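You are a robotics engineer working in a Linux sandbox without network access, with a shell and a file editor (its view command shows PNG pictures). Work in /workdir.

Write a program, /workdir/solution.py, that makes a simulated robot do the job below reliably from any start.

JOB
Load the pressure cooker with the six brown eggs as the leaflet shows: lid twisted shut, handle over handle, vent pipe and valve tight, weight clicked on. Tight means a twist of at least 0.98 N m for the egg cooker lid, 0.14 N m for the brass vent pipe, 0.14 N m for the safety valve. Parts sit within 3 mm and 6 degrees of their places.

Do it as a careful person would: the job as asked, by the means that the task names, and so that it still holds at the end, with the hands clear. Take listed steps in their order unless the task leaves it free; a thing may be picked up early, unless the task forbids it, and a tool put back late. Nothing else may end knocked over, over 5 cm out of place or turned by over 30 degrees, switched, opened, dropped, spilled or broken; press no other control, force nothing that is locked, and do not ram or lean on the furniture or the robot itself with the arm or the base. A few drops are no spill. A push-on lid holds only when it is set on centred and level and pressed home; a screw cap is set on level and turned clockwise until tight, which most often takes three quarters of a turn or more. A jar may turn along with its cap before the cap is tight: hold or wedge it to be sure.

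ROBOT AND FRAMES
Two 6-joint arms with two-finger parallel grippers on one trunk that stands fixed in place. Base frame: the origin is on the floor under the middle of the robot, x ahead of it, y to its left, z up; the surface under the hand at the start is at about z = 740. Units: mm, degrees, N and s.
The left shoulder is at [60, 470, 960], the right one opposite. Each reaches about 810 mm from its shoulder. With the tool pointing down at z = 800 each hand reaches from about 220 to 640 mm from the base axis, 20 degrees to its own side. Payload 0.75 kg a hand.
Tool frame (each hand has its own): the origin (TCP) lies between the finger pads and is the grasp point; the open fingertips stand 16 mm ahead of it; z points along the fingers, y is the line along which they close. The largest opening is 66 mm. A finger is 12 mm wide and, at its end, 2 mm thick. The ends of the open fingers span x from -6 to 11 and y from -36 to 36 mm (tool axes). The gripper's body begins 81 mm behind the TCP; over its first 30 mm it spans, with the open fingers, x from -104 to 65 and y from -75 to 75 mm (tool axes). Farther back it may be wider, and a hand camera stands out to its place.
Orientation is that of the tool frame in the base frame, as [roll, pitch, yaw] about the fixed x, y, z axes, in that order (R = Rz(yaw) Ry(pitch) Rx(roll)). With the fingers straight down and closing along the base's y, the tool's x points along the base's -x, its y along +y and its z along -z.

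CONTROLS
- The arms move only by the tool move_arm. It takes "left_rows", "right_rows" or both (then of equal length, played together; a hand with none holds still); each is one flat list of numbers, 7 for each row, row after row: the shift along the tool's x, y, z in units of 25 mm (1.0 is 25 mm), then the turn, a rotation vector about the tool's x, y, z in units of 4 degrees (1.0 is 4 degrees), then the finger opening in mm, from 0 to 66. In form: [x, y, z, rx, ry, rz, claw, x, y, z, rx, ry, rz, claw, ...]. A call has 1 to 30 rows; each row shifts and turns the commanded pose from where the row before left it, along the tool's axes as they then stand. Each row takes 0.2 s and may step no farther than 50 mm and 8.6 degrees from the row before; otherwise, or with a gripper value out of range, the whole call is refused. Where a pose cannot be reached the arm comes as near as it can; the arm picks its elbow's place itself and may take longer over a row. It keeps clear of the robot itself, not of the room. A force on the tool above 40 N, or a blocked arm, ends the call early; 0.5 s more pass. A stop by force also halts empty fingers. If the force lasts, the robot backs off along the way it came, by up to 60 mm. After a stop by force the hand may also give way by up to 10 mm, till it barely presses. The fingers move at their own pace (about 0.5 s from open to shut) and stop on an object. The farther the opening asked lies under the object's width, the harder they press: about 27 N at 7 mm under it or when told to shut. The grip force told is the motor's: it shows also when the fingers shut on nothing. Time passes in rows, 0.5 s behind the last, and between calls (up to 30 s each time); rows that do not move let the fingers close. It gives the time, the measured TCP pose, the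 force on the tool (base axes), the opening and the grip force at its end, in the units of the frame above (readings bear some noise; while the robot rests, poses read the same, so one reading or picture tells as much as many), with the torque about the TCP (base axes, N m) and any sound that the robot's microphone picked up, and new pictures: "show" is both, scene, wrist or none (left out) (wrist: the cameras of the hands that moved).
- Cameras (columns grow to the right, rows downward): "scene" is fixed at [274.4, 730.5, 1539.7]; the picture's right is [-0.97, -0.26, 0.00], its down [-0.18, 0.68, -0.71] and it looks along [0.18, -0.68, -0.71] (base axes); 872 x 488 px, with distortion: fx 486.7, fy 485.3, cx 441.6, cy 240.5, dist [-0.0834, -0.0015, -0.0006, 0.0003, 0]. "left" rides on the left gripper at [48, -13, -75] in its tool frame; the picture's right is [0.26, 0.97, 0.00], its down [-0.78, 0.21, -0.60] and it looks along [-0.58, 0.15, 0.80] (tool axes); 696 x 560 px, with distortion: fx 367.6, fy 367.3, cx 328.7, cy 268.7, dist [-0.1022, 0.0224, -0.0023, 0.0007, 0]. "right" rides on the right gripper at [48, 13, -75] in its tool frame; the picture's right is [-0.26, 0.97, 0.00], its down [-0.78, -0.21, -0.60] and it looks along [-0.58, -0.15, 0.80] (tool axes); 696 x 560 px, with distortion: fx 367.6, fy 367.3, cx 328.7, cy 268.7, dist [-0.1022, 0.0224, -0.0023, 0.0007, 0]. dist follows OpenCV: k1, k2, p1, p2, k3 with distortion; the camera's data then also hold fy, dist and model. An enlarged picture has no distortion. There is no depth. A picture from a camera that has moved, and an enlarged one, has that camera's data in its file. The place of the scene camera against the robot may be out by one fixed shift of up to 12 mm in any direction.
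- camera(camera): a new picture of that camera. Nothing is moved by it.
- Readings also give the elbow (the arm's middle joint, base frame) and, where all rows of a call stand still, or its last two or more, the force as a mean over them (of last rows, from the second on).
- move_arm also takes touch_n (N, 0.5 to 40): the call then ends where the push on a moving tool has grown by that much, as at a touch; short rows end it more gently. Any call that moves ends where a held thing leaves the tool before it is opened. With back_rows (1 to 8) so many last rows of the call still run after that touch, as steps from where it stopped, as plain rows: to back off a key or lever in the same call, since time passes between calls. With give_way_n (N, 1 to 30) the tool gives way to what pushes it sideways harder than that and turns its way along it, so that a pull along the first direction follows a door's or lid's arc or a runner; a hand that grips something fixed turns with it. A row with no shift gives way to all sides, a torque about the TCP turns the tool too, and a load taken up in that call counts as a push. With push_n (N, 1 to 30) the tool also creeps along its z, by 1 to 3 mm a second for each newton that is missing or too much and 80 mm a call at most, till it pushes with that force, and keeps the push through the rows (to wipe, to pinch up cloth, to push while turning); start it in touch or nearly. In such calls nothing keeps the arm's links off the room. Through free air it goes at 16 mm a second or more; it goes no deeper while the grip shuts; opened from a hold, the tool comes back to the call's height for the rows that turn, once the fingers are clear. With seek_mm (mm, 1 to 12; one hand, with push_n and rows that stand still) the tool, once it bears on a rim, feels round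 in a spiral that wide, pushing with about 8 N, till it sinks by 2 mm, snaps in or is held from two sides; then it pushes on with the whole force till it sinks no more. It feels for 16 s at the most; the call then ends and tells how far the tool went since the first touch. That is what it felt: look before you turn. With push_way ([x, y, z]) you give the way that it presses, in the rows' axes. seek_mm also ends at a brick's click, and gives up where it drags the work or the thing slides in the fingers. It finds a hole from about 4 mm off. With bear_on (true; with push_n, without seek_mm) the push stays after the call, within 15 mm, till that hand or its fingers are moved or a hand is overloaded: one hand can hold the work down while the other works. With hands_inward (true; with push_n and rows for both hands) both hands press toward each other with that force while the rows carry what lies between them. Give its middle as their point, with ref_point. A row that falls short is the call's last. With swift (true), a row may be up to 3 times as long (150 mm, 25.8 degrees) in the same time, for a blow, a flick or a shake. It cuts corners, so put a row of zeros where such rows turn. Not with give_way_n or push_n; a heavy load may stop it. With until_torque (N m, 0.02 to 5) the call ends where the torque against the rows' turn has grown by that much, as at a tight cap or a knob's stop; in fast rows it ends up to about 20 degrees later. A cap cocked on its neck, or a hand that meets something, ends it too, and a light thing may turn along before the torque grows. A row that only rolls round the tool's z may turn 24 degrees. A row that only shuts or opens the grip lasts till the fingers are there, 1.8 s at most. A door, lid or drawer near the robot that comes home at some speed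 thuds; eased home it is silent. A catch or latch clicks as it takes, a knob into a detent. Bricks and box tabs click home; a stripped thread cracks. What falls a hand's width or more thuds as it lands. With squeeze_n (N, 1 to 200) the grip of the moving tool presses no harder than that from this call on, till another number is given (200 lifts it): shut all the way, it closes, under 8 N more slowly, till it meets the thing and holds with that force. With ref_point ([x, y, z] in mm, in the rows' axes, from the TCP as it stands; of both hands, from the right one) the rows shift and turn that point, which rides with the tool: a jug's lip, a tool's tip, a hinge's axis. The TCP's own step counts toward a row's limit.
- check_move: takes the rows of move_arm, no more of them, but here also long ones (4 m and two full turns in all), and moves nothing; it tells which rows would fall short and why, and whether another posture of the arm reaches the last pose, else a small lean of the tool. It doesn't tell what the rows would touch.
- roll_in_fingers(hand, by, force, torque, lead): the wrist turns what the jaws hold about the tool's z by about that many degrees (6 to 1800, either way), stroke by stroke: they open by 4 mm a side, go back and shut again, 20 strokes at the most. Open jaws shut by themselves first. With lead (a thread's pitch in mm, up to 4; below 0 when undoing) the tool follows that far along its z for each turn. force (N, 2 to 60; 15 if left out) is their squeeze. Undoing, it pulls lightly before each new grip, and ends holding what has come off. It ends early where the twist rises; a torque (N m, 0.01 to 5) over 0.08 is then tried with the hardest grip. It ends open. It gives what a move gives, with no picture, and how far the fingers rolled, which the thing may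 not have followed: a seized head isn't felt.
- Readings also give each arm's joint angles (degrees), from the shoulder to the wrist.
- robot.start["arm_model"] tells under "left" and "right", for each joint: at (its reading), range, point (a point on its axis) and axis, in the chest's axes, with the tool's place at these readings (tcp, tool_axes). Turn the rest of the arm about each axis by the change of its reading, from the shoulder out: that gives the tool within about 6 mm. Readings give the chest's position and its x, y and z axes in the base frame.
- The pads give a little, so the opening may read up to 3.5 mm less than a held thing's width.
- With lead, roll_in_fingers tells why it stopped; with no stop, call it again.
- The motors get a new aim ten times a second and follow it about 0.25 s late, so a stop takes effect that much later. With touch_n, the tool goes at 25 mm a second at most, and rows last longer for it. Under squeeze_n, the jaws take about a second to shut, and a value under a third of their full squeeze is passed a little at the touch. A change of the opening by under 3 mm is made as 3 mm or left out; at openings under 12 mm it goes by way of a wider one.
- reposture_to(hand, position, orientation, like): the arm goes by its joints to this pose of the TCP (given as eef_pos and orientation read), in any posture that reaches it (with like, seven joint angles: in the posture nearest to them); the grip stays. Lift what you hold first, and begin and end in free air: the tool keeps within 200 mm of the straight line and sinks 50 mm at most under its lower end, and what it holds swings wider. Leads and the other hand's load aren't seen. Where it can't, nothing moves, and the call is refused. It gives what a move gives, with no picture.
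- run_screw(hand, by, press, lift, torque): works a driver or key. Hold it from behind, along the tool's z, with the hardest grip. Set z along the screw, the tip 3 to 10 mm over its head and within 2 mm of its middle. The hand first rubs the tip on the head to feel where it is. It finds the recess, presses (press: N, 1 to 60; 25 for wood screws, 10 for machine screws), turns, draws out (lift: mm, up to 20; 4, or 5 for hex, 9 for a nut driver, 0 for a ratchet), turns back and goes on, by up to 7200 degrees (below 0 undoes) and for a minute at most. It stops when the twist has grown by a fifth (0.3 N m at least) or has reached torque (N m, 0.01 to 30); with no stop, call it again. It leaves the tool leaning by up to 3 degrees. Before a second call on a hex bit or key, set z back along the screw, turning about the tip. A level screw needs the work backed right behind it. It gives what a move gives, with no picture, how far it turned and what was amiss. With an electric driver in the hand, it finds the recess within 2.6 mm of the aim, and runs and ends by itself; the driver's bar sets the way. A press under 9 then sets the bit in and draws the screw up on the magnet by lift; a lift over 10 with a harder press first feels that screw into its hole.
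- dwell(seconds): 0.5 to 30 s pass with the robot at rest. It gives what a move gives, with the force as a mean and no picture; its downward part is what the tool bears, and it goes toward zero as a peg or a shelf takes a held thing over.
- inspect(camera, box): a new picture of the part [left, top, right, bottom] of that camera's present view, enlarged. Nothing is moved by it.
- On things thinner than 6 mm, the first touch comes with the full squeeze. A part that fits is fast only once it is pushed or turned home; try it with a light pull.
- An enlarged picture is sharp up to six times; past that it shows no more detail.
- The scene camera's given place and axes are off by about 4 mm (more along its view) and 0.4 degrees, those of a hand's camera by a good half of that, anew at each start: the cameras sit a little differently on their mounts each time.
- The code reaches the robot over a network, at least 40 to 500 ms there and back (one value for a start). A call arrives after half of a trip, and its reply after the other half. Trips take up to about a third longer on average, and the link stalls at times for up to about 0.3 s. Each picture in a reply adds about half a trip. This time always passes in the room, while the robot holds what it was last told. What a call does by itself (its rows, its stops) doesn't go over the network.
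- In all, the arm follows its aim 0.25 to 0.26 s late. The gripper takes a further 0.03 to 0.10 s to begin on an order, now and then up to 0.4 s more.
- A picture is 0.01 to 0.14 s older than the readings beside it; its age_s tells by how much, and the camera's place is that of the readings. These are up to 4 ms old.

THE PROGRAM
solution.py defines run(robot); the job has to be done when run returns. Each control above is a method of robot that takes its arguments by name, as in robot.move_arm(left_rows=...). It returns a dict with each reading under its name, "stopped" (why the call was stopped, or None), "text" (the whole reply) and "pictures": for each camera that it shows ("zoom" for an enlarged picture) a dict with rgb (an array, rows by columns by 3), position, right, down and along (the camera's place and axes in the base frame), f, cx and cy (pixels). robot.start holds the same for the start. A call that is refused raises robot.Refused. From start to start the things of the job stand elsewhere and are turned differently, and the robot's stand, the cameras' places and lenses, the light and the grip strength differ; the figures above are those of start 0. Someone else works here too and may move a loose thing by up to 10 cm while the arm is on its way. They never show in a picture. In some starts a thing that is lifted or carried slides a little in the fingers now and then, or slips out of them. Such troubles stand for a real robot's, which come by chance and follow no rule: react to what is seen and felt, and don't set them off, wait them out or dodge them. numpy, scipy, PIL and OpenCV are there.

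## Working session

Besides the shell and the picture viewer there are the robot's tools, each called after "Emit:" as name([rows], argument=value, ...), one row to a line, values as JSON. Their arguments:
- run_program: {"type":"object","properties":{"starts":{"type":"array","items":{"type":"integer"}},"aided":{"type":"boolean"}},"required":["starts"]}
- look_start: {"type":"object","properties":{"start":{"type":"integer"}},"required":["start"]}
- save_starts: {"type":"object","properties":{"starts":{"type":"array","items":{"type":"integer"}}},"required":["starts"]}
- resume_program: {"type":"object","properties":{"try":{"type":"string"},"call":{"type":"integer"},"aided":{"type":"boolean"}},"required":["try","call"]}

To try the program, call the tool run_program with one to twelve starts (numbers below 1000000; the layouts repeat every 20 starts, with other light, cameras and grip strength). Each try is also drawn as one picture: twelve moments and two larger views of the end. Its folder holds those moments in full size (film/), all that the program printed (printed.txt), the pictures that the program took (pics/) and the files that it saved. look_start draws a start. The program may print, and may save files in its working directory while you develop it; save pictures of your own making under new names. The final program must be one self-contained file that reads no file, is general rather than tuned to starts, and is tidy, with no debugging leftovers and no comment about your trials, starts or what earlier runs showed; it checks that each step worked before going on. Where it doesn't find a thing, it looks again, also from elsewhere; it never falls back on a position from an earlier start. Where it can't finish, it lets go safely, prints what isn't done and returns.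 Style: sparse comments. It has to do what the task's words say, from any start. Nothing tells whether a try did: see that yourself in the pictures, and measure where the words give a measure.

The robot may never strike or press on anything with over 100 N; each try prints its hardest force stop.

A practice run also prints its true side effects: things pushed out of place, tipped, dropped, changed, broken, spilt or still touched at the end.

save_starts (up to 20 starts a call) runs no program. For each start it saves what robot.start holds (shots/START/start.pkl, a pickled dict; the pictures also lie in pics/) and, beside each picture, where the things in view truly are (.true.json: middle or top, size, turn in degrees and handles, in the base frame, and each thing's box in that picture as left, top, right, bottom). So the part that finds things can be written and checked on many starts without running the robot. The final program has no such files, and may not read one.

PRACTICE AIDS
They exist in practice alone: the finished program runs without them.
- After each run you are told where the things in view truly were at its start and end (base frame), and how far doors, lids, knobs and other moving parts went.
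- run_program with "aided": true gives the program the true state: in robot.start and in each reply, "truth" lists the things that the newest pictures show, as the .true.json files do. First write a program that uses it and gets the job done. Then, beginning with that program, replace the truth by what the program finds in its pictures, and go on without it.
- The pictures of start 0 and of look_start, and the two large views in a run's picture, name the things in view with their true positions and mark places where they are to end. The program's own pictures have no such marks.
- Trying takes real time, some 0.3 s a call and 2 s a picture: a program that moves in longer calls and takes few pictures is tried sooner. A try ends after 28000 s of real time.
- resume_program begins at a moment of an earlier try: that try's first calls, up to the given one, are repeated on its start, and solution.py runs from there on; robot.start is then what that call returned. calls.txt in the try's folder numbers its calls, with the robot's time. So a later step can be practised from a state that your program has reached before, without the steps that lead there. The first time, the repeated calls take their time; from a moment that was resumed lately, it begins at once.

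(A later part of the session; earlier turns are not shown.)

Emit:
run_program(starts=[72,73,74,75,76,77], aided=true)

```text
start 72: the program ran to its end; ended at 322 s after 262 calls; force stops 0; side effects: none; picture: runs/059_start72/film.png
truly, at the start (base frame, mm): egg rack middle [570.0, -275.0, 797.0], turned -90.0 degrees; brown egg middle [433.0, -270.0, 785.0], turned -90.0 degrees; brown egg middle [433.0, -335.0, 785.0], turned -90.0 degrees; brown egg middle [433.0, -400.0, 785.0], turned -90.0 degrees; brown egg middle [371.0, -270.0, 785.0], turned -90.0 degrees; brown egg middle [371.0, -335.0, 785.0], turned -90.0 degrees; brown egg middle [371.0, -400.0, 785.0], turned -90.0 degrees; egg cooker lid middle [502.0, 237.0, 779.0], turned -55.0 degrees; brass vent pipe middle [380.0, 370.0, 777.0], turned -90.0 degrees; safety valve middle [380.0, 305.0, 768.0], turned -90.0 degrees; whistle weight middle [380.0, 240.0, 770.0], turned -90.0 degrees; egg cooker pot middle [508.0, -51.0, 802.0], turned -50.0 degrees; cooker parts board middle [500.0, -20.0, 754.0], turned -90.0 degrees
truly, at the end (base frame, mm): egg rack middle [442.0, -118.0, 801.0], turned -104.0 degrees; brown egg middle [429.0, -174.0, 791.0], turned 40.0 degrees; brown egg middle [498.0, -102.0, 791.0], turned -43.0 degrees; brown egg middle [400.0, -78.0, 791.0], turned -81.0 degrees; brown egg middle [406.0, -231.0, 781.0], turned -44.0 degrees; brown egg middle [371.0, -335.0, 785.0], turned -90.0 degrees; brown egg middle [371.0, -400.0, 785.0], turned -90.0 degrees; egg cooker lid middle [502.0, 237.0, 779.0], turned -55.0 degrees; brass vent pipe middle [380.0, 370.0, 777.0], turned -90.0 degrees; safety valve middle [380.0, 305.0, 768.0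], turned -90.0 degrees; whistle weight middle [380.0, 240.0, 770.0], turned -90.0 degrees; egg cooker pot middle [410.0, -154.0, 802.0], turned -43.0 degrees
[241] DROP egg 8 at [397.0, -254.1, 908.5] [([442.0, -118.0, 801.0], 0), ([406.0, -231.0, 781.0], 38), ([502.0, 237.0, 779.0], 0), ([410.0, -154.0, 802.0], 0)]
[242] Again: the egg slipped out
[254] twins [0.94, -0.17, 0.46, 0.45] [[0.24, 0.53, 0.81], [-0.24, -0.53, -0.81], [-0.59, -0.76, 0.26], [0.59, 0.76, -0.26]]
[255] Stopped: the fallen egg cannot be taken. Not done: egg 4 into the rack, egg 5 into the rack, egg 6 into the rack, checking rack and eggs
calls 262 looks 45 cpu 26 wall 416

start 73: the program ran to its end; ended at 729 s after 567 calls; force stops 0; side effects: none; picture: runs/059_start73/film.png
truly, at the start (base frame, mm): egg rack middle [570.0, -275.0, 797.0], turned -90.0 degrees; brown egg middle [433.0, -270.0, 785.0], turned -90.0 degrees; brown egg middle [433.0, -335.0, 785.0], turned -90.0 degrees; brown egg middle [433.0, -400.0, 785.0], turned -90.0 degrees; brown egg middle [371.0, -270.0, 785.0], turned -90.0 degrees; brown egg middle [371.0, -335.0, 785.0], turned -90.0 degrees; brown egg middle [371.0, -400.0, 785.0], turned -90.0 degrees; egg cooker lid middle [502.0, 236.0, 779.0], turned -55.0 degrees; brass vent pipe middle [380.0, 370.0, 777.0], turned -90.0 degrees; safety valve middle [380.0, 305.0, 768.0], turned -90.0 degrees; whistle weight middle [380.0, 240.0, 770.0], turned -90.0 degrees; egg cooker pot middle [508.0, -51.0, 802.0], turned -50.0 degrees; cooker parts board middle [500.0, -20.0, 754.0], turned -90.0 degrees
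truly, at the end (base frame, mm): egg rack middle [449.0, -114.0, 801.0], turned -105.0 degrees; brown egg middle [434.0, -170.0, 791.0], turned 40.0 degrees; brown egg middle [504.0, -99.0, 791.0], turned -46.0 degrees; brown egg middle [407.0, -73.0, 791.0], turned -91.0 degrees; brown egg middle [490.0, -155.0, 791.0], turned 44.0 degrees; brown egg middle [464.0, -58.0, 791.0], turned -87.0 degrees; brown egg middle [393.0, -129.0, 791.0], turned -57.0 degrees; egg cooker lid middle [502.0, 236.0, 779.0], turned -55.0 degrees; brass vent pipe middle [380.0, 370.0, 777.0], turned -90.0 degrees; safety valve middle [380.0, 305.0, 768.0], turned -90.0 degrees; egg cooker pot middle [415.0, -150.0, 802.0], turned -44.0 degrees
[204] DROP egg 6 at [436.8, -402.8, 876.6] [([448.0, -115.0, 801.0], 0), ([432.0, -398.0, 785.0], 23), ([502.0, 236.0, 779.0], 0), ([415.0, -150.0, 802.0], 0)]
[205] Again: the egg slipped out
[217] twins [0.93, -0.18, 0.57, -0.42] [[-0.22, 0.33, 0.92], [0.22, -0.33, -0.92], [-0.32, -0.38, 0.87], [0.32, 0.38, -0.87]]
[252] Again: the egg does not go into its hole
[280] twins [0.93, -0.12, 0.41, -0.46] [[-0.03, -0.04, 1.0], [0.03, 0.04, -1.0], [-0.56, 0.03, 0.83], [0.56, -0.03, -0.83]]
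step 5 done at t=410/410 attempt 2
[345] DROP egg 4 at [375.2, -272.8, 850.3] [([449.0, -114.0, 801.0], 0), ([407.0, -73.0, 791.0], 4), ([369.0, -269.0, 785.0], 20), ([502.0, 236.0, 779.0], 0), ([415.0, -150.0, 802.0], 0)]
[346] Again: the egg slipped out
[358] twins [0.59, -0.39, 0.91, -0.25] [[-0.17, -0.27, 0.95], [0.17, 0.27, -0.95], [-0.33, 0.0, 0.94], [0.33, -0.0, -0.94]]
[385] Again: the egg sits badly in the fingers
[415] twins [0.93, -0.11, 0.53, -0.44] [[0.0, -0.03, 1.0], [-0.0, 0.03, -1.0], [-0.53, -0.23, 0.81], [0.53, 0.23, -0.81]]
step 6 done at t=595/595 attempt 2
step 9 done at t=716/716 attempt 0
calls 567 looks 93 cpu 55 wall 933

start 74: the program ran to its end; ended at 395 s after 289 calls; force stops 0; side effects: pc egg2 on the floor; picture: runs/059_start74/film.png
truly, at the start (base frame, mm): egg rack middle [570.0, -275.0, 797.0], turned -90.0 degrees; brown egg middle [433.0, -270.0, 785.0], turned -90.0 degrees; brown egg middle [433.0, -335.0, 785.0], turned -90.0 degrees; brown egg middle [433.0, -400.0, 785.0], turned -90.0 degrees; brown egg middle [371.0, -270.0, 785.0], turned -90.0 degrees; brown egg middle [371.0, -335.0, 785.0], turned -90.0 degrees; brown egg middle [371.0, -400.0, 785.0], turned -90.0 degrees; egg cooker lid middle [502.0, 236.0, 779.0], turned -55.0 degrees; brass vent pipe middle [380.0, 370.0, 777.0], turned -90.0 degrees; safety valve middle [380.0, 305.0, 768.0], turned -90.0 degrees; whistle weight middle [380.0, 240.0, 770.0], turned -90.0 degrees; egg cooker pot middle [508.0, -51.0, 802.0], turned -50.0 degrees; cooker parts board middle [500.0, -20.0, 754.0], turned -90.0 degrees
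truly, at the end (base frame, mm): egg rack middle [448.0, -116.0, 801.0], turned -103.0 degrees; brown egg middle [435.0, -173.0, 791.0], turned 40.0 degrees; brown egg middle [503.0, -99.0, 791.0], turned -43.0 degrees; brown egg middle [697.0, -1621.0, 22.0], turned -45.0 degrees; brown egg middle [371.0, -270.0, 785.0], turned -90.0 degrees; brown egg middle [371.0, -335.0, 785.0], turned -90.0 degrees; brown egg middle [371.0, -400.0, 785.0], turned -90.0 degrees; egg cooker lid middle [502.0, 236.0, 779.0], turned -55.0 degrees; safety valve middle [380.0, 305.0, 768.0], turned -90.0 degrees; whistle weight middle [380.0, 240.0, 770.0], turned -90.0 degrees; egg cooker pot middle [415.0, -151.0, 802.0], turned -43.0 degrees
[200] DROP egg 8 at [419.5, -226.1, 908.0] [([448.0, -116.0, 801.0], 0), ([506.0, -670.0, 28.0], 163), ([502.0, 236.0, 779.0], 0), ([415.0, -151.0, 802.0], 0)]
[201] Again: the egg slipped out
[284] Stopped: the egg cannot be found. Not done: egg 3 into the rack, egg 4 into the rack, egg 5 into the rack, egg 6 into the rack, checking rack and eggs
calls 289 looks 94 cpu 89 wall 550

start 75: the program ran to its end; ended at 760 s after 610 calls; force stops 0; side effects: none; picture: runs/059_start75/film.png
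truly, at the start (base frame, mm): egg rack middle [570.0, -275.0, 797.0], turned -90.0 degrees; brown egg middle [433.0, -270.0, 785.0], turned -90.0 degrees; brown egg middle [433.0, -335.0, 785.0], turned -90.0 degrees; brown egg middle [433.0, -400.0, 785.0], turned -90.0 degrees; brown egg middle [371.0, -270.0, 785.0], turned -90.0 degrees; brown egg middle [371.0, -335.0, 785.0], turned -90.0 degrees; brown egg middle [371.0, -400.0, 785.0], turned -90.0 degrees; egg cooker lid middle [502.0, 236.0, 779.0], turned -55.0 degrees; brass vent pipe middle [380.0, 370.0, 777.0], turned -90.0 degrees; safety valve middle [380.0, 305.0, 768.0], turned -90.0 degrees; whistle weight middle [380.0, 240.0, 770.0], turned -90.0 degrees; egg cooker pot middle [508.0, -51.0, 802.0], turned -50.0 degrees; cooker parts board middle [500.0, -20.0, 754.0], turned -90.0 degrees
truly, at the end (base frame, mm): egg rack middle [443.0, -108.0, 801.0], turned -109.0 degrees; brown egg middle [424.0, -162.0, 791.0], turned 26.0 degrees; brown egg middle [500.0, -97.0, 791.0], turned -50.0 degrees; brown egg middle [406.0, -64.0, 791.0], turned -82.0 degrees; brown egg middle [481.0, -152.0, 791.0], turned -102.0 degrees; brown egg middle [463.0, -53.0, 791.0], turned -93.0 degrees; brown egg middle [386.0, -119.0, 791.0], turned 169.0 degrees; egg cooker lid middle [502.0, 236.0, 779.0], turned -55.0 degrees; brass vent pipe middle [380.0, 370.0, 777.0], turned -90.0 degrees; safety valve middle [380.0, 305.0, 768.0], turned -90.0 degrees; whistle weight middle [380.0, 240.0, 770.0], turned -90.0 degrees; egg cooker pot middle [407.0, -140.0, 802.0], turned -49.0 degrees
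[197] DROP egg 8 at [407.0, -63.9, 900.4] [([445.0, -109.0, 801.0], 0), ([407.0, -64.0, 791.0], 10), ([502.0, 236.0, 779.0], 0), ([408.0, -139.0, 802.0], 0)]
[198] Again: the egg slipped out
[210] twins [0.88, -0.15, 0.56, -0.49] [[-0.12, 0.13, 0.98], [0.12, -0.13, -0.98], [-0.34, -0.5, 0.8], [0.34, 0.5, -0.8]]
step 5 done at t=313/313 attempt 1
[355] DROP egg 3 at [376.0, -385.1, 911.0] [([444.0, -110.0, 801.0], 0), ([368.0, -398.0, 786.0], 29), ([502.0, 236.0, 779.0], 0), ([408.0, -139.0, 802.0], 0)]
[356] Again: the egg slipped out
[368] twins [0.94, -0.17, 0.53, -0.52] [[-0.4, 0.27, 0.88], [0.4, -0.27, -0.88], [-0.16, -0.27, 0.95], [0.16, 0.27, -0.95]]
[396] Again: the egg sits badly in the fingers
[423] twins [0.92, -0.09, 0.34, -0.67] [[0.13, -0.06, 0.99], [-0.13, 0.06, -0.99], [-0.69, 0.04, 0.72], [0.69, -0.04, -0.72]]
[464] Again: the egg does not go into its hole
[492] twins [0.93, -0.11, 0.45, -0.48] [[-0.03, -0.02, 1.0], [0.03, 0.02, -1.0], [-0.55, -0.01, 0.83], [0.55, 0.01, -0.83]]
step 8 done at t=662/662 attempt 3
[583] Again: the load has been set right and needs another look
step 9 done at t=747/747 attempt 1
calls 610 looks 102 cpu 58 wall 1011

start 76: the program ran to its end; ended at 451 s after 268 calls; force stops 0; side effects: none; picture: runs/059_start76/film.png
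truly, at the start (base frame, mm): egg rack middle [570.0, -275.0, 797.0], turned -90.0 degrees; brown egg middle [433.0, -270.0, 785.0], turned -90.0 degrees; brown egg middle [433.0, -335.0, 785.0], turned -90.0 degrees; brown egg middle [433.0, -400.0, 785.0], turned -90.0 degrees; brown egg middle [371.0, -270.0, 785.0], turned -90.0 degrees; brown egg middle [371.0, -335.0, 785.0], turned -90.0 degrees; brown egg middle [371.0, -400.0, 785.0], turned -90.0 degrees; egg cooker lid middle [502.0, 236.0, 779.0], turned -55.0 degrees; brass vent pipe middle [380.0, 370.0, 777.0], turned -90.0 degrees; safety valve middle [380.0, 305.0, 768.0], turned -90.0 degrees; whistle weight middle [380.0, 240.0, 770.0], turned -90.0 degrees; egg cooker pot middle [508.0, -51.0, 802.0], turned -50.0 degrees; cooker parts board middle [500.0, -20.0, 754.0], turned -90.0 degrees
truly, at the end (base frame, mm): egg rack middle [450.0, -114.0, 801.0], turned -104.0 degrees; brown egg middle [436.0, -171.0, 791.0], turned 40.0 degrees; brown egg middle [950.0, -759.0, 762.0], turned -136.0 degrees; brown egg middle [433.0, -400.0, 785.0], turned -90.0 degrees; brown egg middle [371.0, -270.0, 785.0], turned -90.0 degrees; brown egg middle [371.0, -335.0, 785.0], turned -90.0 degrees; brown egg middle [371.0, -400.0, 785.0], turned -90.0 degrees; egg cooker lid middle [502.0, 236.0, 779.0], turned -55.0 degrees; brass vent pipe middle [380.0, 370.0, 777.0], turned -90.0 degrees; safety valve middle [380.0, 305.0, 768.0], turned -90.0 degrees; whistle weight middle [380.0, 240.0, 770.0], turned -90.0 degrees; egg cooker pot middle [417.0, -147.0, 802.0], turned -43.0 degrees
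[64] DROP rack 2 at [451.9, -106.7, 965.7] [([447.0, -112.0, 801.0], 0)]
[65] Again: the rack slipped out
step 2 done at t=171/171 attempt 1
[178] DROP egg 7 at [447.4, -275.6, 909.1] [([450.0, -114.0, 801.0], 0), ([1071.0, -649.0, 765.0], 48), ([502.0, 236.0, 779.0], 0), ([417.0, -147.0, 802.0], 0)]
[179] Again: the egg slipped out
[263] Stopped: the egg cannot be found. Not done: egg 2 into the rack, egg 3 into the rack, egg 4 into the rack, egg 5 into the rack, egg 6 into the rack, checking rack and eggs
calls 268 looks 93 cpu 91 wall 599

start 77: the program ran to its end; ended at 771 s after 607 calls; force stops 0; side effects: none; picture: runs/059_start77/film.png
truly, at the start (base frame, mm): egg rack middle [570.0, -275.0, 797.0], turned -90.0 degrees; brown egg middle [433.0, -270.0, 785.0], turned -90.0 degrees; brown egg middle [433.0, -335.0, 785.0], turned -90.0 degrees; brown egg middle [433.0, -400.0, 785.0], turned -90.0 degrees; brown egg middle [371.0, -270.0, 785.0], turned -90.0 degrees; brown egg middle [371.0, -335.0, 785.0], turned -90.0 degrees; brown egg middle [371.0, -400.0, 785.0], turned -90.0 degrees; egg cooker lid middle [502.0, 236.0, 779.0], turned -55.0 degrees; brass vent pipe middle [380.0, 370.0, 777.0], turned -90.0 degrees; safety valve middle [380.0, 305.0, 768.0], turned -90.0 degrees; whistle weight middle [380.0, 240.0, 770.0], turned -90.0 degrees; egg cooker pot middle [508.0, -51.0, 802.0], turned -50.0 degrees; cooker parts board middle [500.0, -20.0, 754.0], turned -90.0 degrees
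truly, at the end (base frame, mm): egg rack middle [447.0, -118.0, 801.0], turned -105.0 degrees; brown egg middle [503.0, -103.0, 791.0], turned -44.0 degrees; brown egg middle [405.0, -77.0, 791.0], turned -81.0 degrees; brown egg middle [488.0, -159.0, 791.0], turned 108.0 degrees; brown egg middle [462.0, -62.0, 791.0], turned 160.0 degrees; brown egg middle [390.0, -133.0, 791.0], turned 122.0 degrees; egg cooker lid middle [502.0, 236.0, 779.0], turned -55.0 degrees; brass vent pipe middle [380.0, 370.0, 777.0], turned -90.0 degrees; safety valve middle [380.0, 305.0, 768.0], turned -90.0 degrees; whistle weight middle [380.0, 240.0, 770.0], turned -90.0 degrees; egg cooker pot middle [413.0, -151.0, 802.0], turned -45.0 degrees
[297] DROP egg 4 at [371.9, -336.3, 911.3] [([447.0, -118.0, 801.0], 0), ([366.0, -336.0, 786.0], 53), ([502.0, 236.0, 779.0], 0), ([413.0, -151.0, 802.0], 0)]
[298] Again: the egg slipped out
[310] twins [0.59, -0.5, 0.92, -0.24] [[0.32, 0.01, 0.95], [-0.32, -0.01, -0.95], [-0.77, -0.13, 0.62], [0.77, 0.13, -0.62]]
[311] stand up 52.12229700471358 15.000000000000018 37.12229700471356
[358] twins [0.52, -0.49, 0.94, -0.07] [[-0.53, -0.16, 0.83], [0.53, 0.16, -0.83], [-0.02, -0.01, 1.0], [0.02, 0.01, -1.0]]
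step 7 done at t=507/507 attempt 1
[426] DROP egg 7 at [376.2, -385.4, 909.8] [([447.0, -118.0, 801.0], 0), ([367.0, -398.0, 786.0], 48), ([502.0, 236.0, 779.0], 0), ([412.0, -151.0, 802.0], 0)]
[427] Again: the egg slipped out
[439] twins [0.93, -0.24, 0.42, -0.61] [[-0.63, 0.39, 0.67], [0.63, -0.39, -0.67], [0.17, -0.42, 0.89], [-0.17, 0.42, -0.89]]
[440] stand up 48.20422121837245 29.999999999999993 18.204221218372453
[485] twins [0.33, -0.57, 0.93, -0.14] [[-0.61, -0.07, 0.79], [0.61, 0.07, -0.79], [0.07, -0.01, 1.0], [-0.07, 0.01, -1.0]]
[512] Again: the egg sits badly in the fingers
[540] twins [0.94, -0.14, 0.52, -0.48] [[-0.04, 0.02, 1.0], [0.04, -0.02, -1.0], [-0.55, -0.08, 0.83], [0.55, 0.08, -0.83]]
step 8 done at t=740/740 attempt 2
step 9 done at t=758/758 attempt 0
calls 607 looks 98 cpu 59 wall 974
```

```bash
cd /workdir; ls; wc -l src/*.py
```

```text
__pycache__
a.txt
b.txt
ba.pkl
ba.py
ba2.pkl
ba2.py
build.py
core.py
core_old.py
crop.py
crop2.py
dbg.py
dev.py
droptest.py
e1.py
e2.py
e3.py
ed.py
faketest.py
fallback047.py
final.py
fing.pkl
fing.py
fm.py
geo.py
jl.py
jt.py
lidx.py
lint.py
mont.py
n1.pkl
n1a.pkl
n2.pkl
n2a.pkl
old_sol031.py
pics
res.sh
runs
s1.pkl
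s2.pkl
shapefit.py
shots
sliptest.py
solution.py
src
src_ctx11
src_ctx12
src_ctx5
src_ctx7a
src_ctx8
src_ctx9
st.pkl
start0
t1.py
t10.py
t11.py
t12.py
t13.py
t14.py
t15.py
t16.py
t17.py
t18.py
t19.py
t2.py
t20.py
t21.py
t22.py
t23.py
t24.py
t25.py
t26.npy
t26.py
t27.py
t28.pkl
t28.py
t29.py
t3.py
t30.py
t31.py
t32.py
t33.py
t34.py
t35.py
t36.py
t37.py
t38.py
t39.py
t4.py
t5.py
t6.py
t7.py
t8.py
t9.py
whole.py
  132 src/a_base.py
  154 src/b_shapes.py
   86 src/c_picture.py
  354 src/d_world.py
  329 src/e_arm.py
  385 src/f_cell.py
  527 src/g_job.py
    4 src/z_run.py
 1971 total
```

```bash
cd /workdir; cat src/g_job.py
```

```text
# ---------------------------------------------------------------- the job

class Job(Cell):
    HITCH, PIVOT = 178.0, 30.0
    EGG_LEAN, EGG_SEAT, HOLES = -9.0, 17.2, (0, 120, 240, 60, 180, 300)
    TWIST, LEVER = 24.8, 150.0
    TIGHT = 0.21

    def work(self):
        steps = [('finding the parts', self.survey), ('the rack into the pot', self.load_rack),
                 *[(f'egg {k + 1} into the rack', partial(self.load_egg, k)) for k in range(6)],
                 ('checking rack and eggs', self.check_load),
                 ('the lid onto the pot', self.put_lid_on), ('twisting the lid shut', self.shut_lid),
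                 ('screwing the vent pipe in', partial(self.screw_in, self.pipe, CENTRE_BOSS)),
                 ('screwing the safety valve in', partial(self.screw_in, self.valve, VALVE_BOSS)),
                 ('clicking the weight on', self.fit_weight)]
        steps = steps[self.done:self.upto]  # dev
        try:
            while steps:
                self.persist(steps[0][1])
                steps.pop(0)
                self.mark(steps)  # dev
        except Trouble as trouble:
            print(f'Stopped: {trouble}. Not done: ' + ', '.join(name for name, _ in steps))
        for _ in range(3):
            with suppress(Trouble, self.robot.Refused):
                return self.recover()
        print('Not done: taking the hands clear')

    def persist(self, step):
        for self.attempt in range(7):
            try:
                if self.attempt:
                    self.recover()
                    self.retrieve()
                return step()
            except (Mishap, self.robot.Refused) as mishap:
                print(f'Again: {mishap}')
        raise Trouble('too many attempts')

    def demand(self, met, fault):
        """A fine tolerance is worth two more attempts; after them the fault is only told."""
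        if not met and self.attempt < 2:
            raise Mishap(fault)
        if not met:
            print(f'Not right: {fault}')

    # ------------------------------------------------------------ sliding the pot

    @property
    def cooker(self):
        """The pot, or the lid once it is shut and stands for the whole."""
        return self.pot.holder or self.pot

    def station(self, arm, reach, others):
        """The nearest free place to which the pot can be slid, and where `arm` reaches all over it."""
        pot, ring = self.cooker, np.vstack([lathe([(95, z)], 36) for z in (5, 17, 30)])
        stands = np.array([part.home[:3, 3] for part in (*self.eggs, self.pipe, self.valve)])

        def cost(place):
            way = place - pot.place
            handle = self.HITCH * heading(pot.yaw + wrap(bearing(way) - pot.yaw, 180) * (span(way) > 17))
            stretch = max(span(end + handle - self.right.shoulder) for end in (pot.place, place))
            return span(way) + 12 * max(0, span(place - arm.shoulder) - reach, stretch - 550)

        places = product(stands[:, 0].min() + np.arange(55, 160, 5), range(-300, 301, 5), [BOARD])
        for place in sorted(map(np.array, places), key=cost):
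            if (min(span(place - stand) for stand in stands) > 130
                    and min(thing.distance(ring + place).min() for thing in others) > 14):
                return place
        raise Trouble('there is no room for the pot')

    def grip_pot(self):
        height = 27 if self.cooker is self.lid else 76
        grips = [down([self.HITCH, 0, height], 180, lean) for lean in (0, -12, -24, 12)]
        self.grasp(self.right, self.cooker, grips, 29, 30)
        self.hitch = inverse(self.right.pose) @ self.cooker.pose

    def slide_pot(self, place, yaw=None):
        """Slides the gripped pot like a trailer: along its handle, or about a point just beyond its middle."""
        arm, pot = self.right, self.cooker

        def level(pose):
            return flat([*pose[:2, 3], BOARD + pot.rest], bearing(pose[:3, 0]))

        def pivot():
            return pot.place - self.PIVOT * heading(pot.yaw)

        def move(shift, turn):
            start, centre = level(pot.pose) @ inverse(self.hitch), pivot()
            parts = np.linspace(0, 1, int(max(span(shift) / 10, abs(turn) / 3)) + 2)[1:]
            poses = [moved(turned(start, centre, turn * part * UP), shift * part) for part in parts]
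            arm.haul(poses)
            if span(arm.lag) > 5:
                arm.haul([moved(poses[-1], arm.lag[:3] * [part, part, 0]) for part in (0.5, 1)])
            pot.put(level(arm.pose @ self.hitch), 5, 3, 0.4, 0.4)

        way = place - self.PIVOT * heading(pot.yaw if yaw is None else yaw) - pivot()
        if span(way) > 17:
            move(np.zeros(3), wrap(bearing(way) - pot.yaw, 180))
            move(heading(pot.yaw) * (way @ heading(pot.yaw)), 0)
        if yaw is not None:
            move(np.zeros(3), wrap(yaw - pot.yaw))
        arm.relax()
        arm.fingers(56, 2)
        arm.rise(90)
        yaw = pot.yaw - 180
        self.travel(arm, arm.near(down([*(pot.place - 170 * heading(yaw))[:2], 1020], yaw, 5)))
        self.find(arm, pot)
        self.note('slid', pot)  # dev

    def skew(self):
        """At 30, the hand would have to face its own shoulder over one hole, which the wrist cannot do."""
        return wrap(self.pot.yaw - bearing(self.pot.place - self.right.shoulder), 60)

    def fetch_pot(self):
        """Brings every hole in the pot within the right arm's reach."""
        pot, others = self.pot, (self.lid, self.rack, self.weight, *self.eggs)
        for _ in range(4):
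            place = pot.place
            if span(place - self.right.shoulder) > 548:
                place = self.station(self.right, 522, [thing for thing in others if not self.in_pot(thing)])
            there = span(place - pot.place) < 22
            if there and abs(self.skew()) < 15:
                return
            self.grip_pot()
            self.slide_pot(*((pot.place, pot.yaw - self.skew()) if there else (place,)))
        raise Trouble('the pot does not come within reach')

    def fetch_cooker(self):
        """Brings the shut cooker within the left arm's reach and makes way for that arm."""
        if span(self.lid.place - self.left.shoulder) > 560:
            self.park(self.left)
            self.grip_pot()
            self.slide_pot(self.station(self.left, 530, [self.weight]))
        self.park(self.right)

    # ------------------------------------------------------------ rack and eggs

    def rack_turn(self):
        return wrap(self.rack.yaw - self.pot.yaw - 30, 60)

    def rack_centred(self):
        return span(self.rack.place - self.pot.place) < 2.3 and abs(self.rack_turn()) < 2.5

    def load_rack(self):
        arm, rack, pot = self.right, self.rack, self.pot
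        self.fetch_pot()
        inside = self.in_pot(rack) and rack.place[2] < BOARD + FLOOR + 6
        outward = bearing(rack.place - arm.shoulder) - rack.yaw
        grips = [down([0, 0, 86], outward + turn, lean) @ frame([-3, 0, 0])
                 for lean in (0, 12, 24) for turn in (0, 30, -30)]
        self.pick(arm, rack, grips, 12 if inside else 120)
        self.watch(self.left, pot.place, -75)
        self.find(self.left, pot)
        yaw = rack.yaw - self.rack_turn() - pot.yaw

        def hand(height):
            return flat(pot.place + height * UP, pot.yaw + yaw) @ inverse(rack.local)

        if not inside:
            self.travel(arm, hand(POT_TOP + 35), 25)
            self.sees(arm)
            if not self.find(self.left, pot):
                raise Mishap('the pot was moved')
        if inside or arm.lower(hand(60)) and self.sees(arm, rack) and arm.lower(hand(FLOOR + 9)):
            arm.lower(hand(FLOOR), 4, 3)
        self.sees(arm)
        if rack.place[2] > BOARD + FLOOR + 6:
            raise Mishap('the rack does not go down into the pot')
        arm.settle(hand(FLOOR + 0.7), 0.7)
        self.note('set down', rack)  # dev
        self.release(arm, 45, pot)
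        rack.put(flat([*rack.place[:2], pot.place[2] + FLOOR], rack.yaw), 1.5, 2, 0.5, 0.2, pot)
        arm.rise(90)
        self.look(self.left)
        self.park(self.left)
        seen = rack in self.look(arm)
        self.note(f'left {rack.local[:3, 3]} {self.rack_turn():.1f}', rack)  # dev
        self.note('left', pot)  # dev
        self.demand(seen and self.rack_centred(), 'the rack is not centred in the pot')

    def hole(self, number):
        """Where an egg sits, and the way from there to the pot's middle."""
        way = heading(self.pot.yaw + 30 + self.rack_turn() + self.HOLES[number])
        return self.rack.place + HOLE_RING * way + (PLATE + self.EGG_SEAT) * UP, bearing(-way)

    def egg_seated(self, number, lean):
        return norm(self.eggs[number].place - self.hole(number)[0]) < 3 and tilt(self.eggs[number].pose) < lean

    def egg_grips(self, number):
        """The fingers pass between the other eggs and the pot's rim, so they lean and reach just deep enough."""
        egg, shoulder, (place, inward) = self.eggs[number], self.right.shoulder, self.hole(number)
        if self.in_pot(egg):
            first = bearing(self.pot.place - egg.place)
        else:
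            first = bearing(egg.place - shoulder) + np.clip(wrap(inward - bearing(place - shoulder)), -130, 130)
        return [down([0, 0, -1.5], first + turn, self.EGG_LEAN) @ frame([-1, 0, -12])
                for turn in sorted(range(-180, 180, 15), key=abs)]

    def load_egg(self, number):
        arm, egg = self.right, self.eggs[number]
        if self.attempt > 2 and self.egg_seated(number, 30):
            return
        self.fetch_pot()
        self.pick(arm, egg, self.egg_grips(number), 45)

        def hand(height):
            place, yaw = self.hole(number)
            pose = down([0, 0, 0], yaw, self.EGG_LEAN)
            if tilt(pose @ egg.local) > 3.5:
                return arm.carrying(place + height * UP, yaw)
            return moved(pose, place + height * UP - apply(pose, egg.local[:3, 3]))

        if not self.in_pot(egg):
            self.bring(arm, partial(hand, 100), self.pot, 28)
        self.bring(arm, partial(hand, 55), self.pot, 12)
        self.note(f'over room {self.room(arm, hand(0), 48, self.rack, 0):.1f} {egg.local[:3, 3]}', egg)  # dev
        self.demand(self.room(arm, hand(0), 48, self.rack, 0) > -1, 'the egg sits badly in the fingers')
        if arm.lower(hand(10)):
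            arm.settle(hand(6), 0.8)
            arm.lower(hand(0), 1, 3)
        self.note(f'set down {egg.place - self.hole(number)[0]}', egg)  # dev
        if norm(egg.place - self.hole(number)[0]) > 5:
            self.sees(arm)
            if norm(egg.place - self.hole(number)[0]) > 5:
                raise Mishap('the egg does not go into its hole')
        above = hand(14)
        self.release(arm, 48, self.rack, lean=4)
        self.rack.disturb(0.2)
        arm.go(above, 5)
        arm.rise(85, 10)
        seen = egg in self.look(arm)
        self.note(f'left {seen} {egg.place - self.hole(number)[0]}', egg)  # dev
        self.demand(seen and self.egg_seated(number, 9), f'egg {number + 1} does not sit in its hole')

    def check_load(self):
        """Only a slanting view shows whether an egg leans, so the pot is looked into from three sides."""
        arm, pot, seen = self.right, self.pot, []
        self.fetch_pot()
        for egg in filter(self.in_pot, self.eggs):
            egg.put(egg.pose, 1.5, 2, 1, 4, self.rack)
        for turn in (120, 0, -120):
            self.watch(arm, pot.place, bearing(pot.place - arm.shoulder) + self.skew() + turn, 45, 905)
            seen += self.look(arm)
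        for egg in self.eggs: self.note(f'checked {egg in seen} {egg.place - self.hole(self.eggs.index(egg))[0]}', egg)  # dev
        self.note(f'checked {self.rack.local[:3, 3]} {self.rack_turn():.1f}', self.rack)  # dev
        self.note('checked', pot)  # dev
        if self.rack not in seen and not self.find(arm, pot):
            raise Mishap('the pot was moved')
        for egg in filter(self.in_pot, self.eggs):
            if egg not in seen:
                self.lose(arm, egg)
                raise Mishap('an egg is not in its hole')
        fussy = self.attempt < 2
        redo = [partial(self.load_egg, k) for k in range(6) if not self.egg_seated(k, 5 if fussy else 30)]
        redo += [self.load_rack] * (fussy and not self.rack_centred())
        for step in redo:
            step()
        if redo:
            raise Mishap('the load has been set right and needs another look')
        self.demand(self.rack_centred() and all(self.egg_seated(k, 6) for k in range(6)),
                    'an egg leans, or the rack is off the middle')

    # ------------------------------------------------------------ the lid

    def twist(self):
        """How far the lid's handle still stands from the pot's."""
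        return wrap(self.lid.yaw - self.pot.yaw)

    def put_lid_on(self):
        """The left hand lifts the lid out of the way, and the right slides the pot under it."""
        arm, lid, pot = self.left, self.lid, self.pot
        if lid.holder:
            self.park(self.right)
        place = self.station(arm, 530, [self.weight])
        yaw = bearing(self.right.shoulder - place) + 25
        away = span(place - pot.place) > 35 or abs(wrap(pot.yaw - yaw)) > 20
        if away:
            self.grip_pot()
        grips = [down([65, 0, 40.5], 0, lean) @ frame([-3, 0, -12]) for lean in (15, 25, 4, 35)]
        self.pick(arm, lid, grips, 60 if lid.holder else 150)
        if away:
            self.slide_pot(place, yaw)
        self.watch(self.right, pot.place, pot.yaw + 150, 250, 980)
        self.find(self.right, pot)

        def hand(height):
            return flat(pot.place + (LID_SEAT + height) * UP, pot.yaw + self.TWIST) @ inverse(lid.local)

        arm.go(arm.near(hand(65)), 20)
        arm.go(hand(40), 8)
        self.sees(arm)
        if not self.find(self.right, pot):
            raise Mishap('the pot was moved')
        self.note('over', lid)  # dev
        arm.lower(hand(22))
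        self.look(self.right)
        self.note('close', lid)  # dev
        arm.settle(hand(14))
        arm.lower(hand(0), 6, 5)
        self.note('set down', lid)  # dev
        self.release(arm, 50, pot, 1.5, 1.5, 3, 1.5)
        arm.rise(70, 10)
        seen = lid in self.look(self.right) + self.look(arm)
        self.note(f'released {lid.local[:3, 3]} {self.twist():.1f}', lid)  # dev
        self.note('released', pot)  # dev
        self.demand(seen and span(lid.local[:3, 3]) < 7 and lid.local[2, 3] < LID_SEAT + 4 and tilt(lid.local) < 1.6
                    and abs(self.twist() - self.TWIST) < 2, 'the lid does not sit on the pot')
        self.world.pin(lid, LID_SEAT * UP)

    def turn_lid(self, goal, leans):
        """The left hand holds the pot's ear while the right pushes the lid's handle round towards `goal`."""
        arm, lid, pot = self.right, self.lid, self.pot
        ears = [down([-117, 0, 79], 0, lean) @ frame([-3, 0, -13]) for lean in (25, 35)]
        self.grasp(self.left, pot, ears, 59, 45)
        self.reach(arm, lid, [down([self.LEVER, 0, 36], 180, lean) for lean in leans], 44, 45)
        start, centre, turn = arm.pose, pot.place, goal - self.twist()
        self.note('ready', lid)  # dev
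        arc = [turned(start, centre, angle * UP) for angle in np.linspace(0, turn, 25)[1:]]
        arm.haul([pose for pose in arc if arm.posture(pose) is not None])
        self.note('turning', lid)  # dev
        self.note('turning', pot)  # dev
        reached = bearing(arm.place - centre) - 5 * np.sign(turn)
        lid.put(flat(centre + LID_SEAT * UP, reached), 0.5, 4, 0.5, 0.2, pot)
        pot.disturb()
        arm.relax()
        arm.fingers(66)
        self.left.fingers(66, 2)
        self.left.rise(70)
        arm.rise(60)
        self.look(self.left)
        self.look(arm)
        self.note('turned', lid)  # dev
        self.note('turned', pot)  # dev

    def squeeze_handles(self, radius=140.0, roll=14.0):
        """Shuts the fingers across both handles, rolled so that one can pass the other. Returns the twist left."""
        arm, lid, pot = self.right, self.lid, self.pot
        tips = np.array([radius, (radius * np.radians(self.twist()) + 6) / 2, 79])
        grips = [turned(down(tips, 180, lean) @ frame([-3, 0, -17.5]), tips, [roll, 0, 0]) for lean in (0, 12)]
        self.reach(arm, pot, grips, 66, 45)
        arm.shut(20)
        arm.relax()
        arm.shut(20)
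        twist = (arm.gap - 38.4) / 2.5
        self.note(f'tight {twist}', lid)  # dev
        self.note('tight', pot)  # dev
        lid.put(pot.pose @ flat(LID_SEAT * UP, twist), 0.5, 1.5, 0.5, 0.2, pot)
        pot.disturb()
        arm.fingers(66, 2)
        arm.rise(85)
        return twist

    def shut_lid(self):
        """A lid whose thread has not taken lets its handle pass the pot's; it is set on anew."""
        for _ in range(3):
            if self.twist() > 8:
                self.turn_lid(-6, (0, 12, 24))
        twist = self.squeeze_handles() if self.twist() < 10 else self.twist()
        if -2.6 < twist < (3.3 if self.attempt < 2 else 5.5):
            return self.seal(twist)
        for _ in range(2):
            if twist > 0 and self.twist() < self.TWIST + 2:
                self.turn_lid(self.TWIST + 12, (24, 12))
        self.persist(self.put_lid_on)
        raise Mishap("the lid did not come tight with its handle over the pot's")

    def seal(self, twist):
        """From now on only the lid is watched, and the pot goes with it."""
        lid, pot = self.lid, self.pot
        lid.put(flat([*lid.place[:2], BOARD + LID_SEAT], pot.yaw + twist), 3, 3, 0.5)
        pot.put(lid.pose @ flat(-LID_SEAT * UP, -twist), 0, 0, 0, 0, lid)
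        lid.rest, pot.watched = LID_SEAT, False
        for thing in (self.rack, *self.eggs):
            thing.shown = False
        self.look(self.right)

    # ------------------------------------------------------------ pipe, valve and weight

    def boss(self, at):
        return apply(self.lid.pose, at)

    def insert(self, at, turn, entry, rest):
        """Lowers the held part over a boss. It touches at the height `entry` and should sink to `rest`."""
        arm, part = self.left, self.left.load

        def hand(height, aside=0):
            place = self.boss(at)
            return arm.carrying(place + height * UP + aside, bearing(place - arm.shoulder) + turn)

        self.bring(arm, partial(hand, entry + 50), self.lid, 25)
        for attempt in range(5):
            self.bring(arm, partial(hand, entry + 22), self.lid, 8)
            self.note('over', part)  # dev
            self.note('over', self.lid)  # dev
            aside = 1.5 * (attempt > 1) * heading(120 * attempt)
            arm.lower(hand(entry + 4, aside), step=6)
            arm.settle(hand(entry + 3, aside))
            arm.lower(hand(rest, aside), 8, 3, 4)
            self.note(f'in {part.place - self.boss(at)}', part)  # dev
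            if part.place[2] - self.boss(at)[2] < (entry + rest) / 2:
                return
        raise Mishap(f'the {part.name} does not go in')

    def collar_grips(self, part):
        outward = bearing(part.place - self.left.shoulder) - bearing(self.footing(part)[:3, 0])
        yaws = sorted(range(30, 360, 60), key=lambda yaw: abs(wrap(yaw - outward - 40)))
        return [down([0, 0, 2], yaw) @ frame([-0.7, 0, -17.5]) for yaw in yaws]

    def run_down(self):
        """Turns the gripped part as far as the wrist goes. False where it begins to bind."""
        return self.left.roll(self.left.q[5] + 164, 11.3, until_torque=0.12)

    def tighten(self):
        """Turns the gripped part on in small steps. Returns the twist that it came to take."""
        arm, twists = self.left, [0.0, 0.0]
        while len(twists) < 22 and arm.q[5] > -168 and np.mean(twists[-2:]) < self.TIGHT:
            twists.append(arm.wrench(2))
        print('twists', np.round(twists, 2).tolist(), arm.gap)  # dev
        return np.convolve(twists, [0.5, 0.5]).max()

    def start_screw(self, part, at):
        arm = self.left
        self.pick(arm, part, self.collar_grips(part), 40)
        for _ in range(3):
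            self.insert(at, 150, STUD, 4.5)
            if tilt(part.local) > 4:
                raise Mishap(f'the {part.name} has turned in the fingers')
            self.run_down()
            self.lid.disturb(0.3)
            self.sees(arm)
            self.note(f'started {part.place - self.boss(at)}', part)  # dev
            if part.place[2] - self.boss(at)[2] < 5 or arm.strain(9) < 4:
                arm.relax()
                self.release(arm, 36, self.lid)
                return
        raise Mishap(f'the thread of the {part.name} does not take')

    def regrip(self, part, at):
        """Rolls the open hand back by sixths of a turn and takes the part by its collar."""
        arm = self.left
        arm.roll(-60 * ((168 - arm.q[5]) // 60))
        self.lid.disturb(0.6)
        if not {part, self.lid} & set(self.look(arm)):
            raise Mishap(f'the {part.name} is not between the fingers')
        tips = [*part.place[:2], self.boss(at)[2] + 2.5]
        arm.settle(down(tips, bearing(-arm.pose[:3, 0])) @ frame([-0.5, 0, -17.5]))
        arm.relax()
        arm.shut(200)
        if abs(arm.gap - part.width) > 4.5:
            self.lose(arm, part)
            raise Mishap(f'the grip on the {part.name} missed')

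    def screw_in(self, part, at):
        arm, lid = self.left, self.lid
        self.fetch_cooker()

        def seat(yaw):
            part.put(flat(self.boss(at) + 1.5 * UP, yaw), 0.5, 3, 1.5, holder=lid)

        if norm(part.place - self.boss(at)) < 10:
            seat(part.yaw)
            on_lid = inverse(self.footing(lid)) @ self.footing(part)
            self.reach(arm, lid, [on_lid @ grip for grip in self.collar_grips(part)], 36, 40)
        else:
            self.start_screw(part, at)
        twist = 0.0
        for _ in range(12):
            seat(bearing(arm.pose[:3, 1]))
            self.regrip(part, at)
            twist = self.tighten() if twist > 0.08 or not self.run_down() else 0.0
            self.note(f'turn {twist:.2f}', part)  # dev
            held = abs(arm.gap - part.width) < 4.5
            arm.relax()
            arm.fingers(36)
            seat(bearing(arm.pose[:3, 1]))
            if not held:
                raise Mishap(f'the {part.name} has left the fingers')
            if twist >= self.TIGHT:
                break
        else:
            raise Trouble(f'the {part.name} does not get tight')
        arm.rise(70)
        lid.disturb(1.5)
        self.find(arm, lid)
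        self.note(f'tight {part.place - self.boss(at)}', part)  # dev
        self.note('tight', lid)  # dev
        self.demand(norm(part.place - self.boss(at)) < 2.5, f'the {part.name} is not down on its boss')

    def fit_weight(self):
        arm, weight = self.left, self.weight
        self.fetch_cooker()
        if weight.holder is not self.lid:
            outward = bearing(weight.place - arm.shoulder)
            yaws = sorted(range(0, 360, 15), key=lambda yaw: abs(wrap(yaw - outward)))
            grips = [down([0, 0, height], yaw, lean) @ frame([-1.5, 0, -17.5])
                     for lean in (0, 15, 30, 48) for height in (7, 13) for yaw in yaws]
            self.pick(arm, weight, grips, 40)
            arm.snapped = False
            self.insert(CENTRE_BOSS, 40, PIPE_TOP, 15)
            self.release(arm, 44, self.lid, 0.7, 2, 2)
            arm.rise(50)

        def hand(height):
            top = self.boss(CENTRE_BOSS)
            top[2] = weight.heights()[1] + height
            return down(top, bearing(top - arm.shoulder)) @ frame([-3, 0, -17.5])

        for force in (27, 30, 33):
            self.bring(arm, partial(hand, 30), self.lid, 20)
            arm.fingers(0, 3)
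            arm.lower(hand(4))
            arm.settle(hand(3))
            arm.lower(hand(0), 6, 3)
            self.note('to press', weight)  # dev
            arm.press(force)
            self.note('pressed', weight)  # dev
            arm.rise(100)
            if arm.snapped:
                break
        else:
            raise Trouble('the weight does not click')
        self.find(arm, self.lid)
        self.note(f'end {weight.place - self.boss(CENTRE_BOSS)}', weight)  # dev
```

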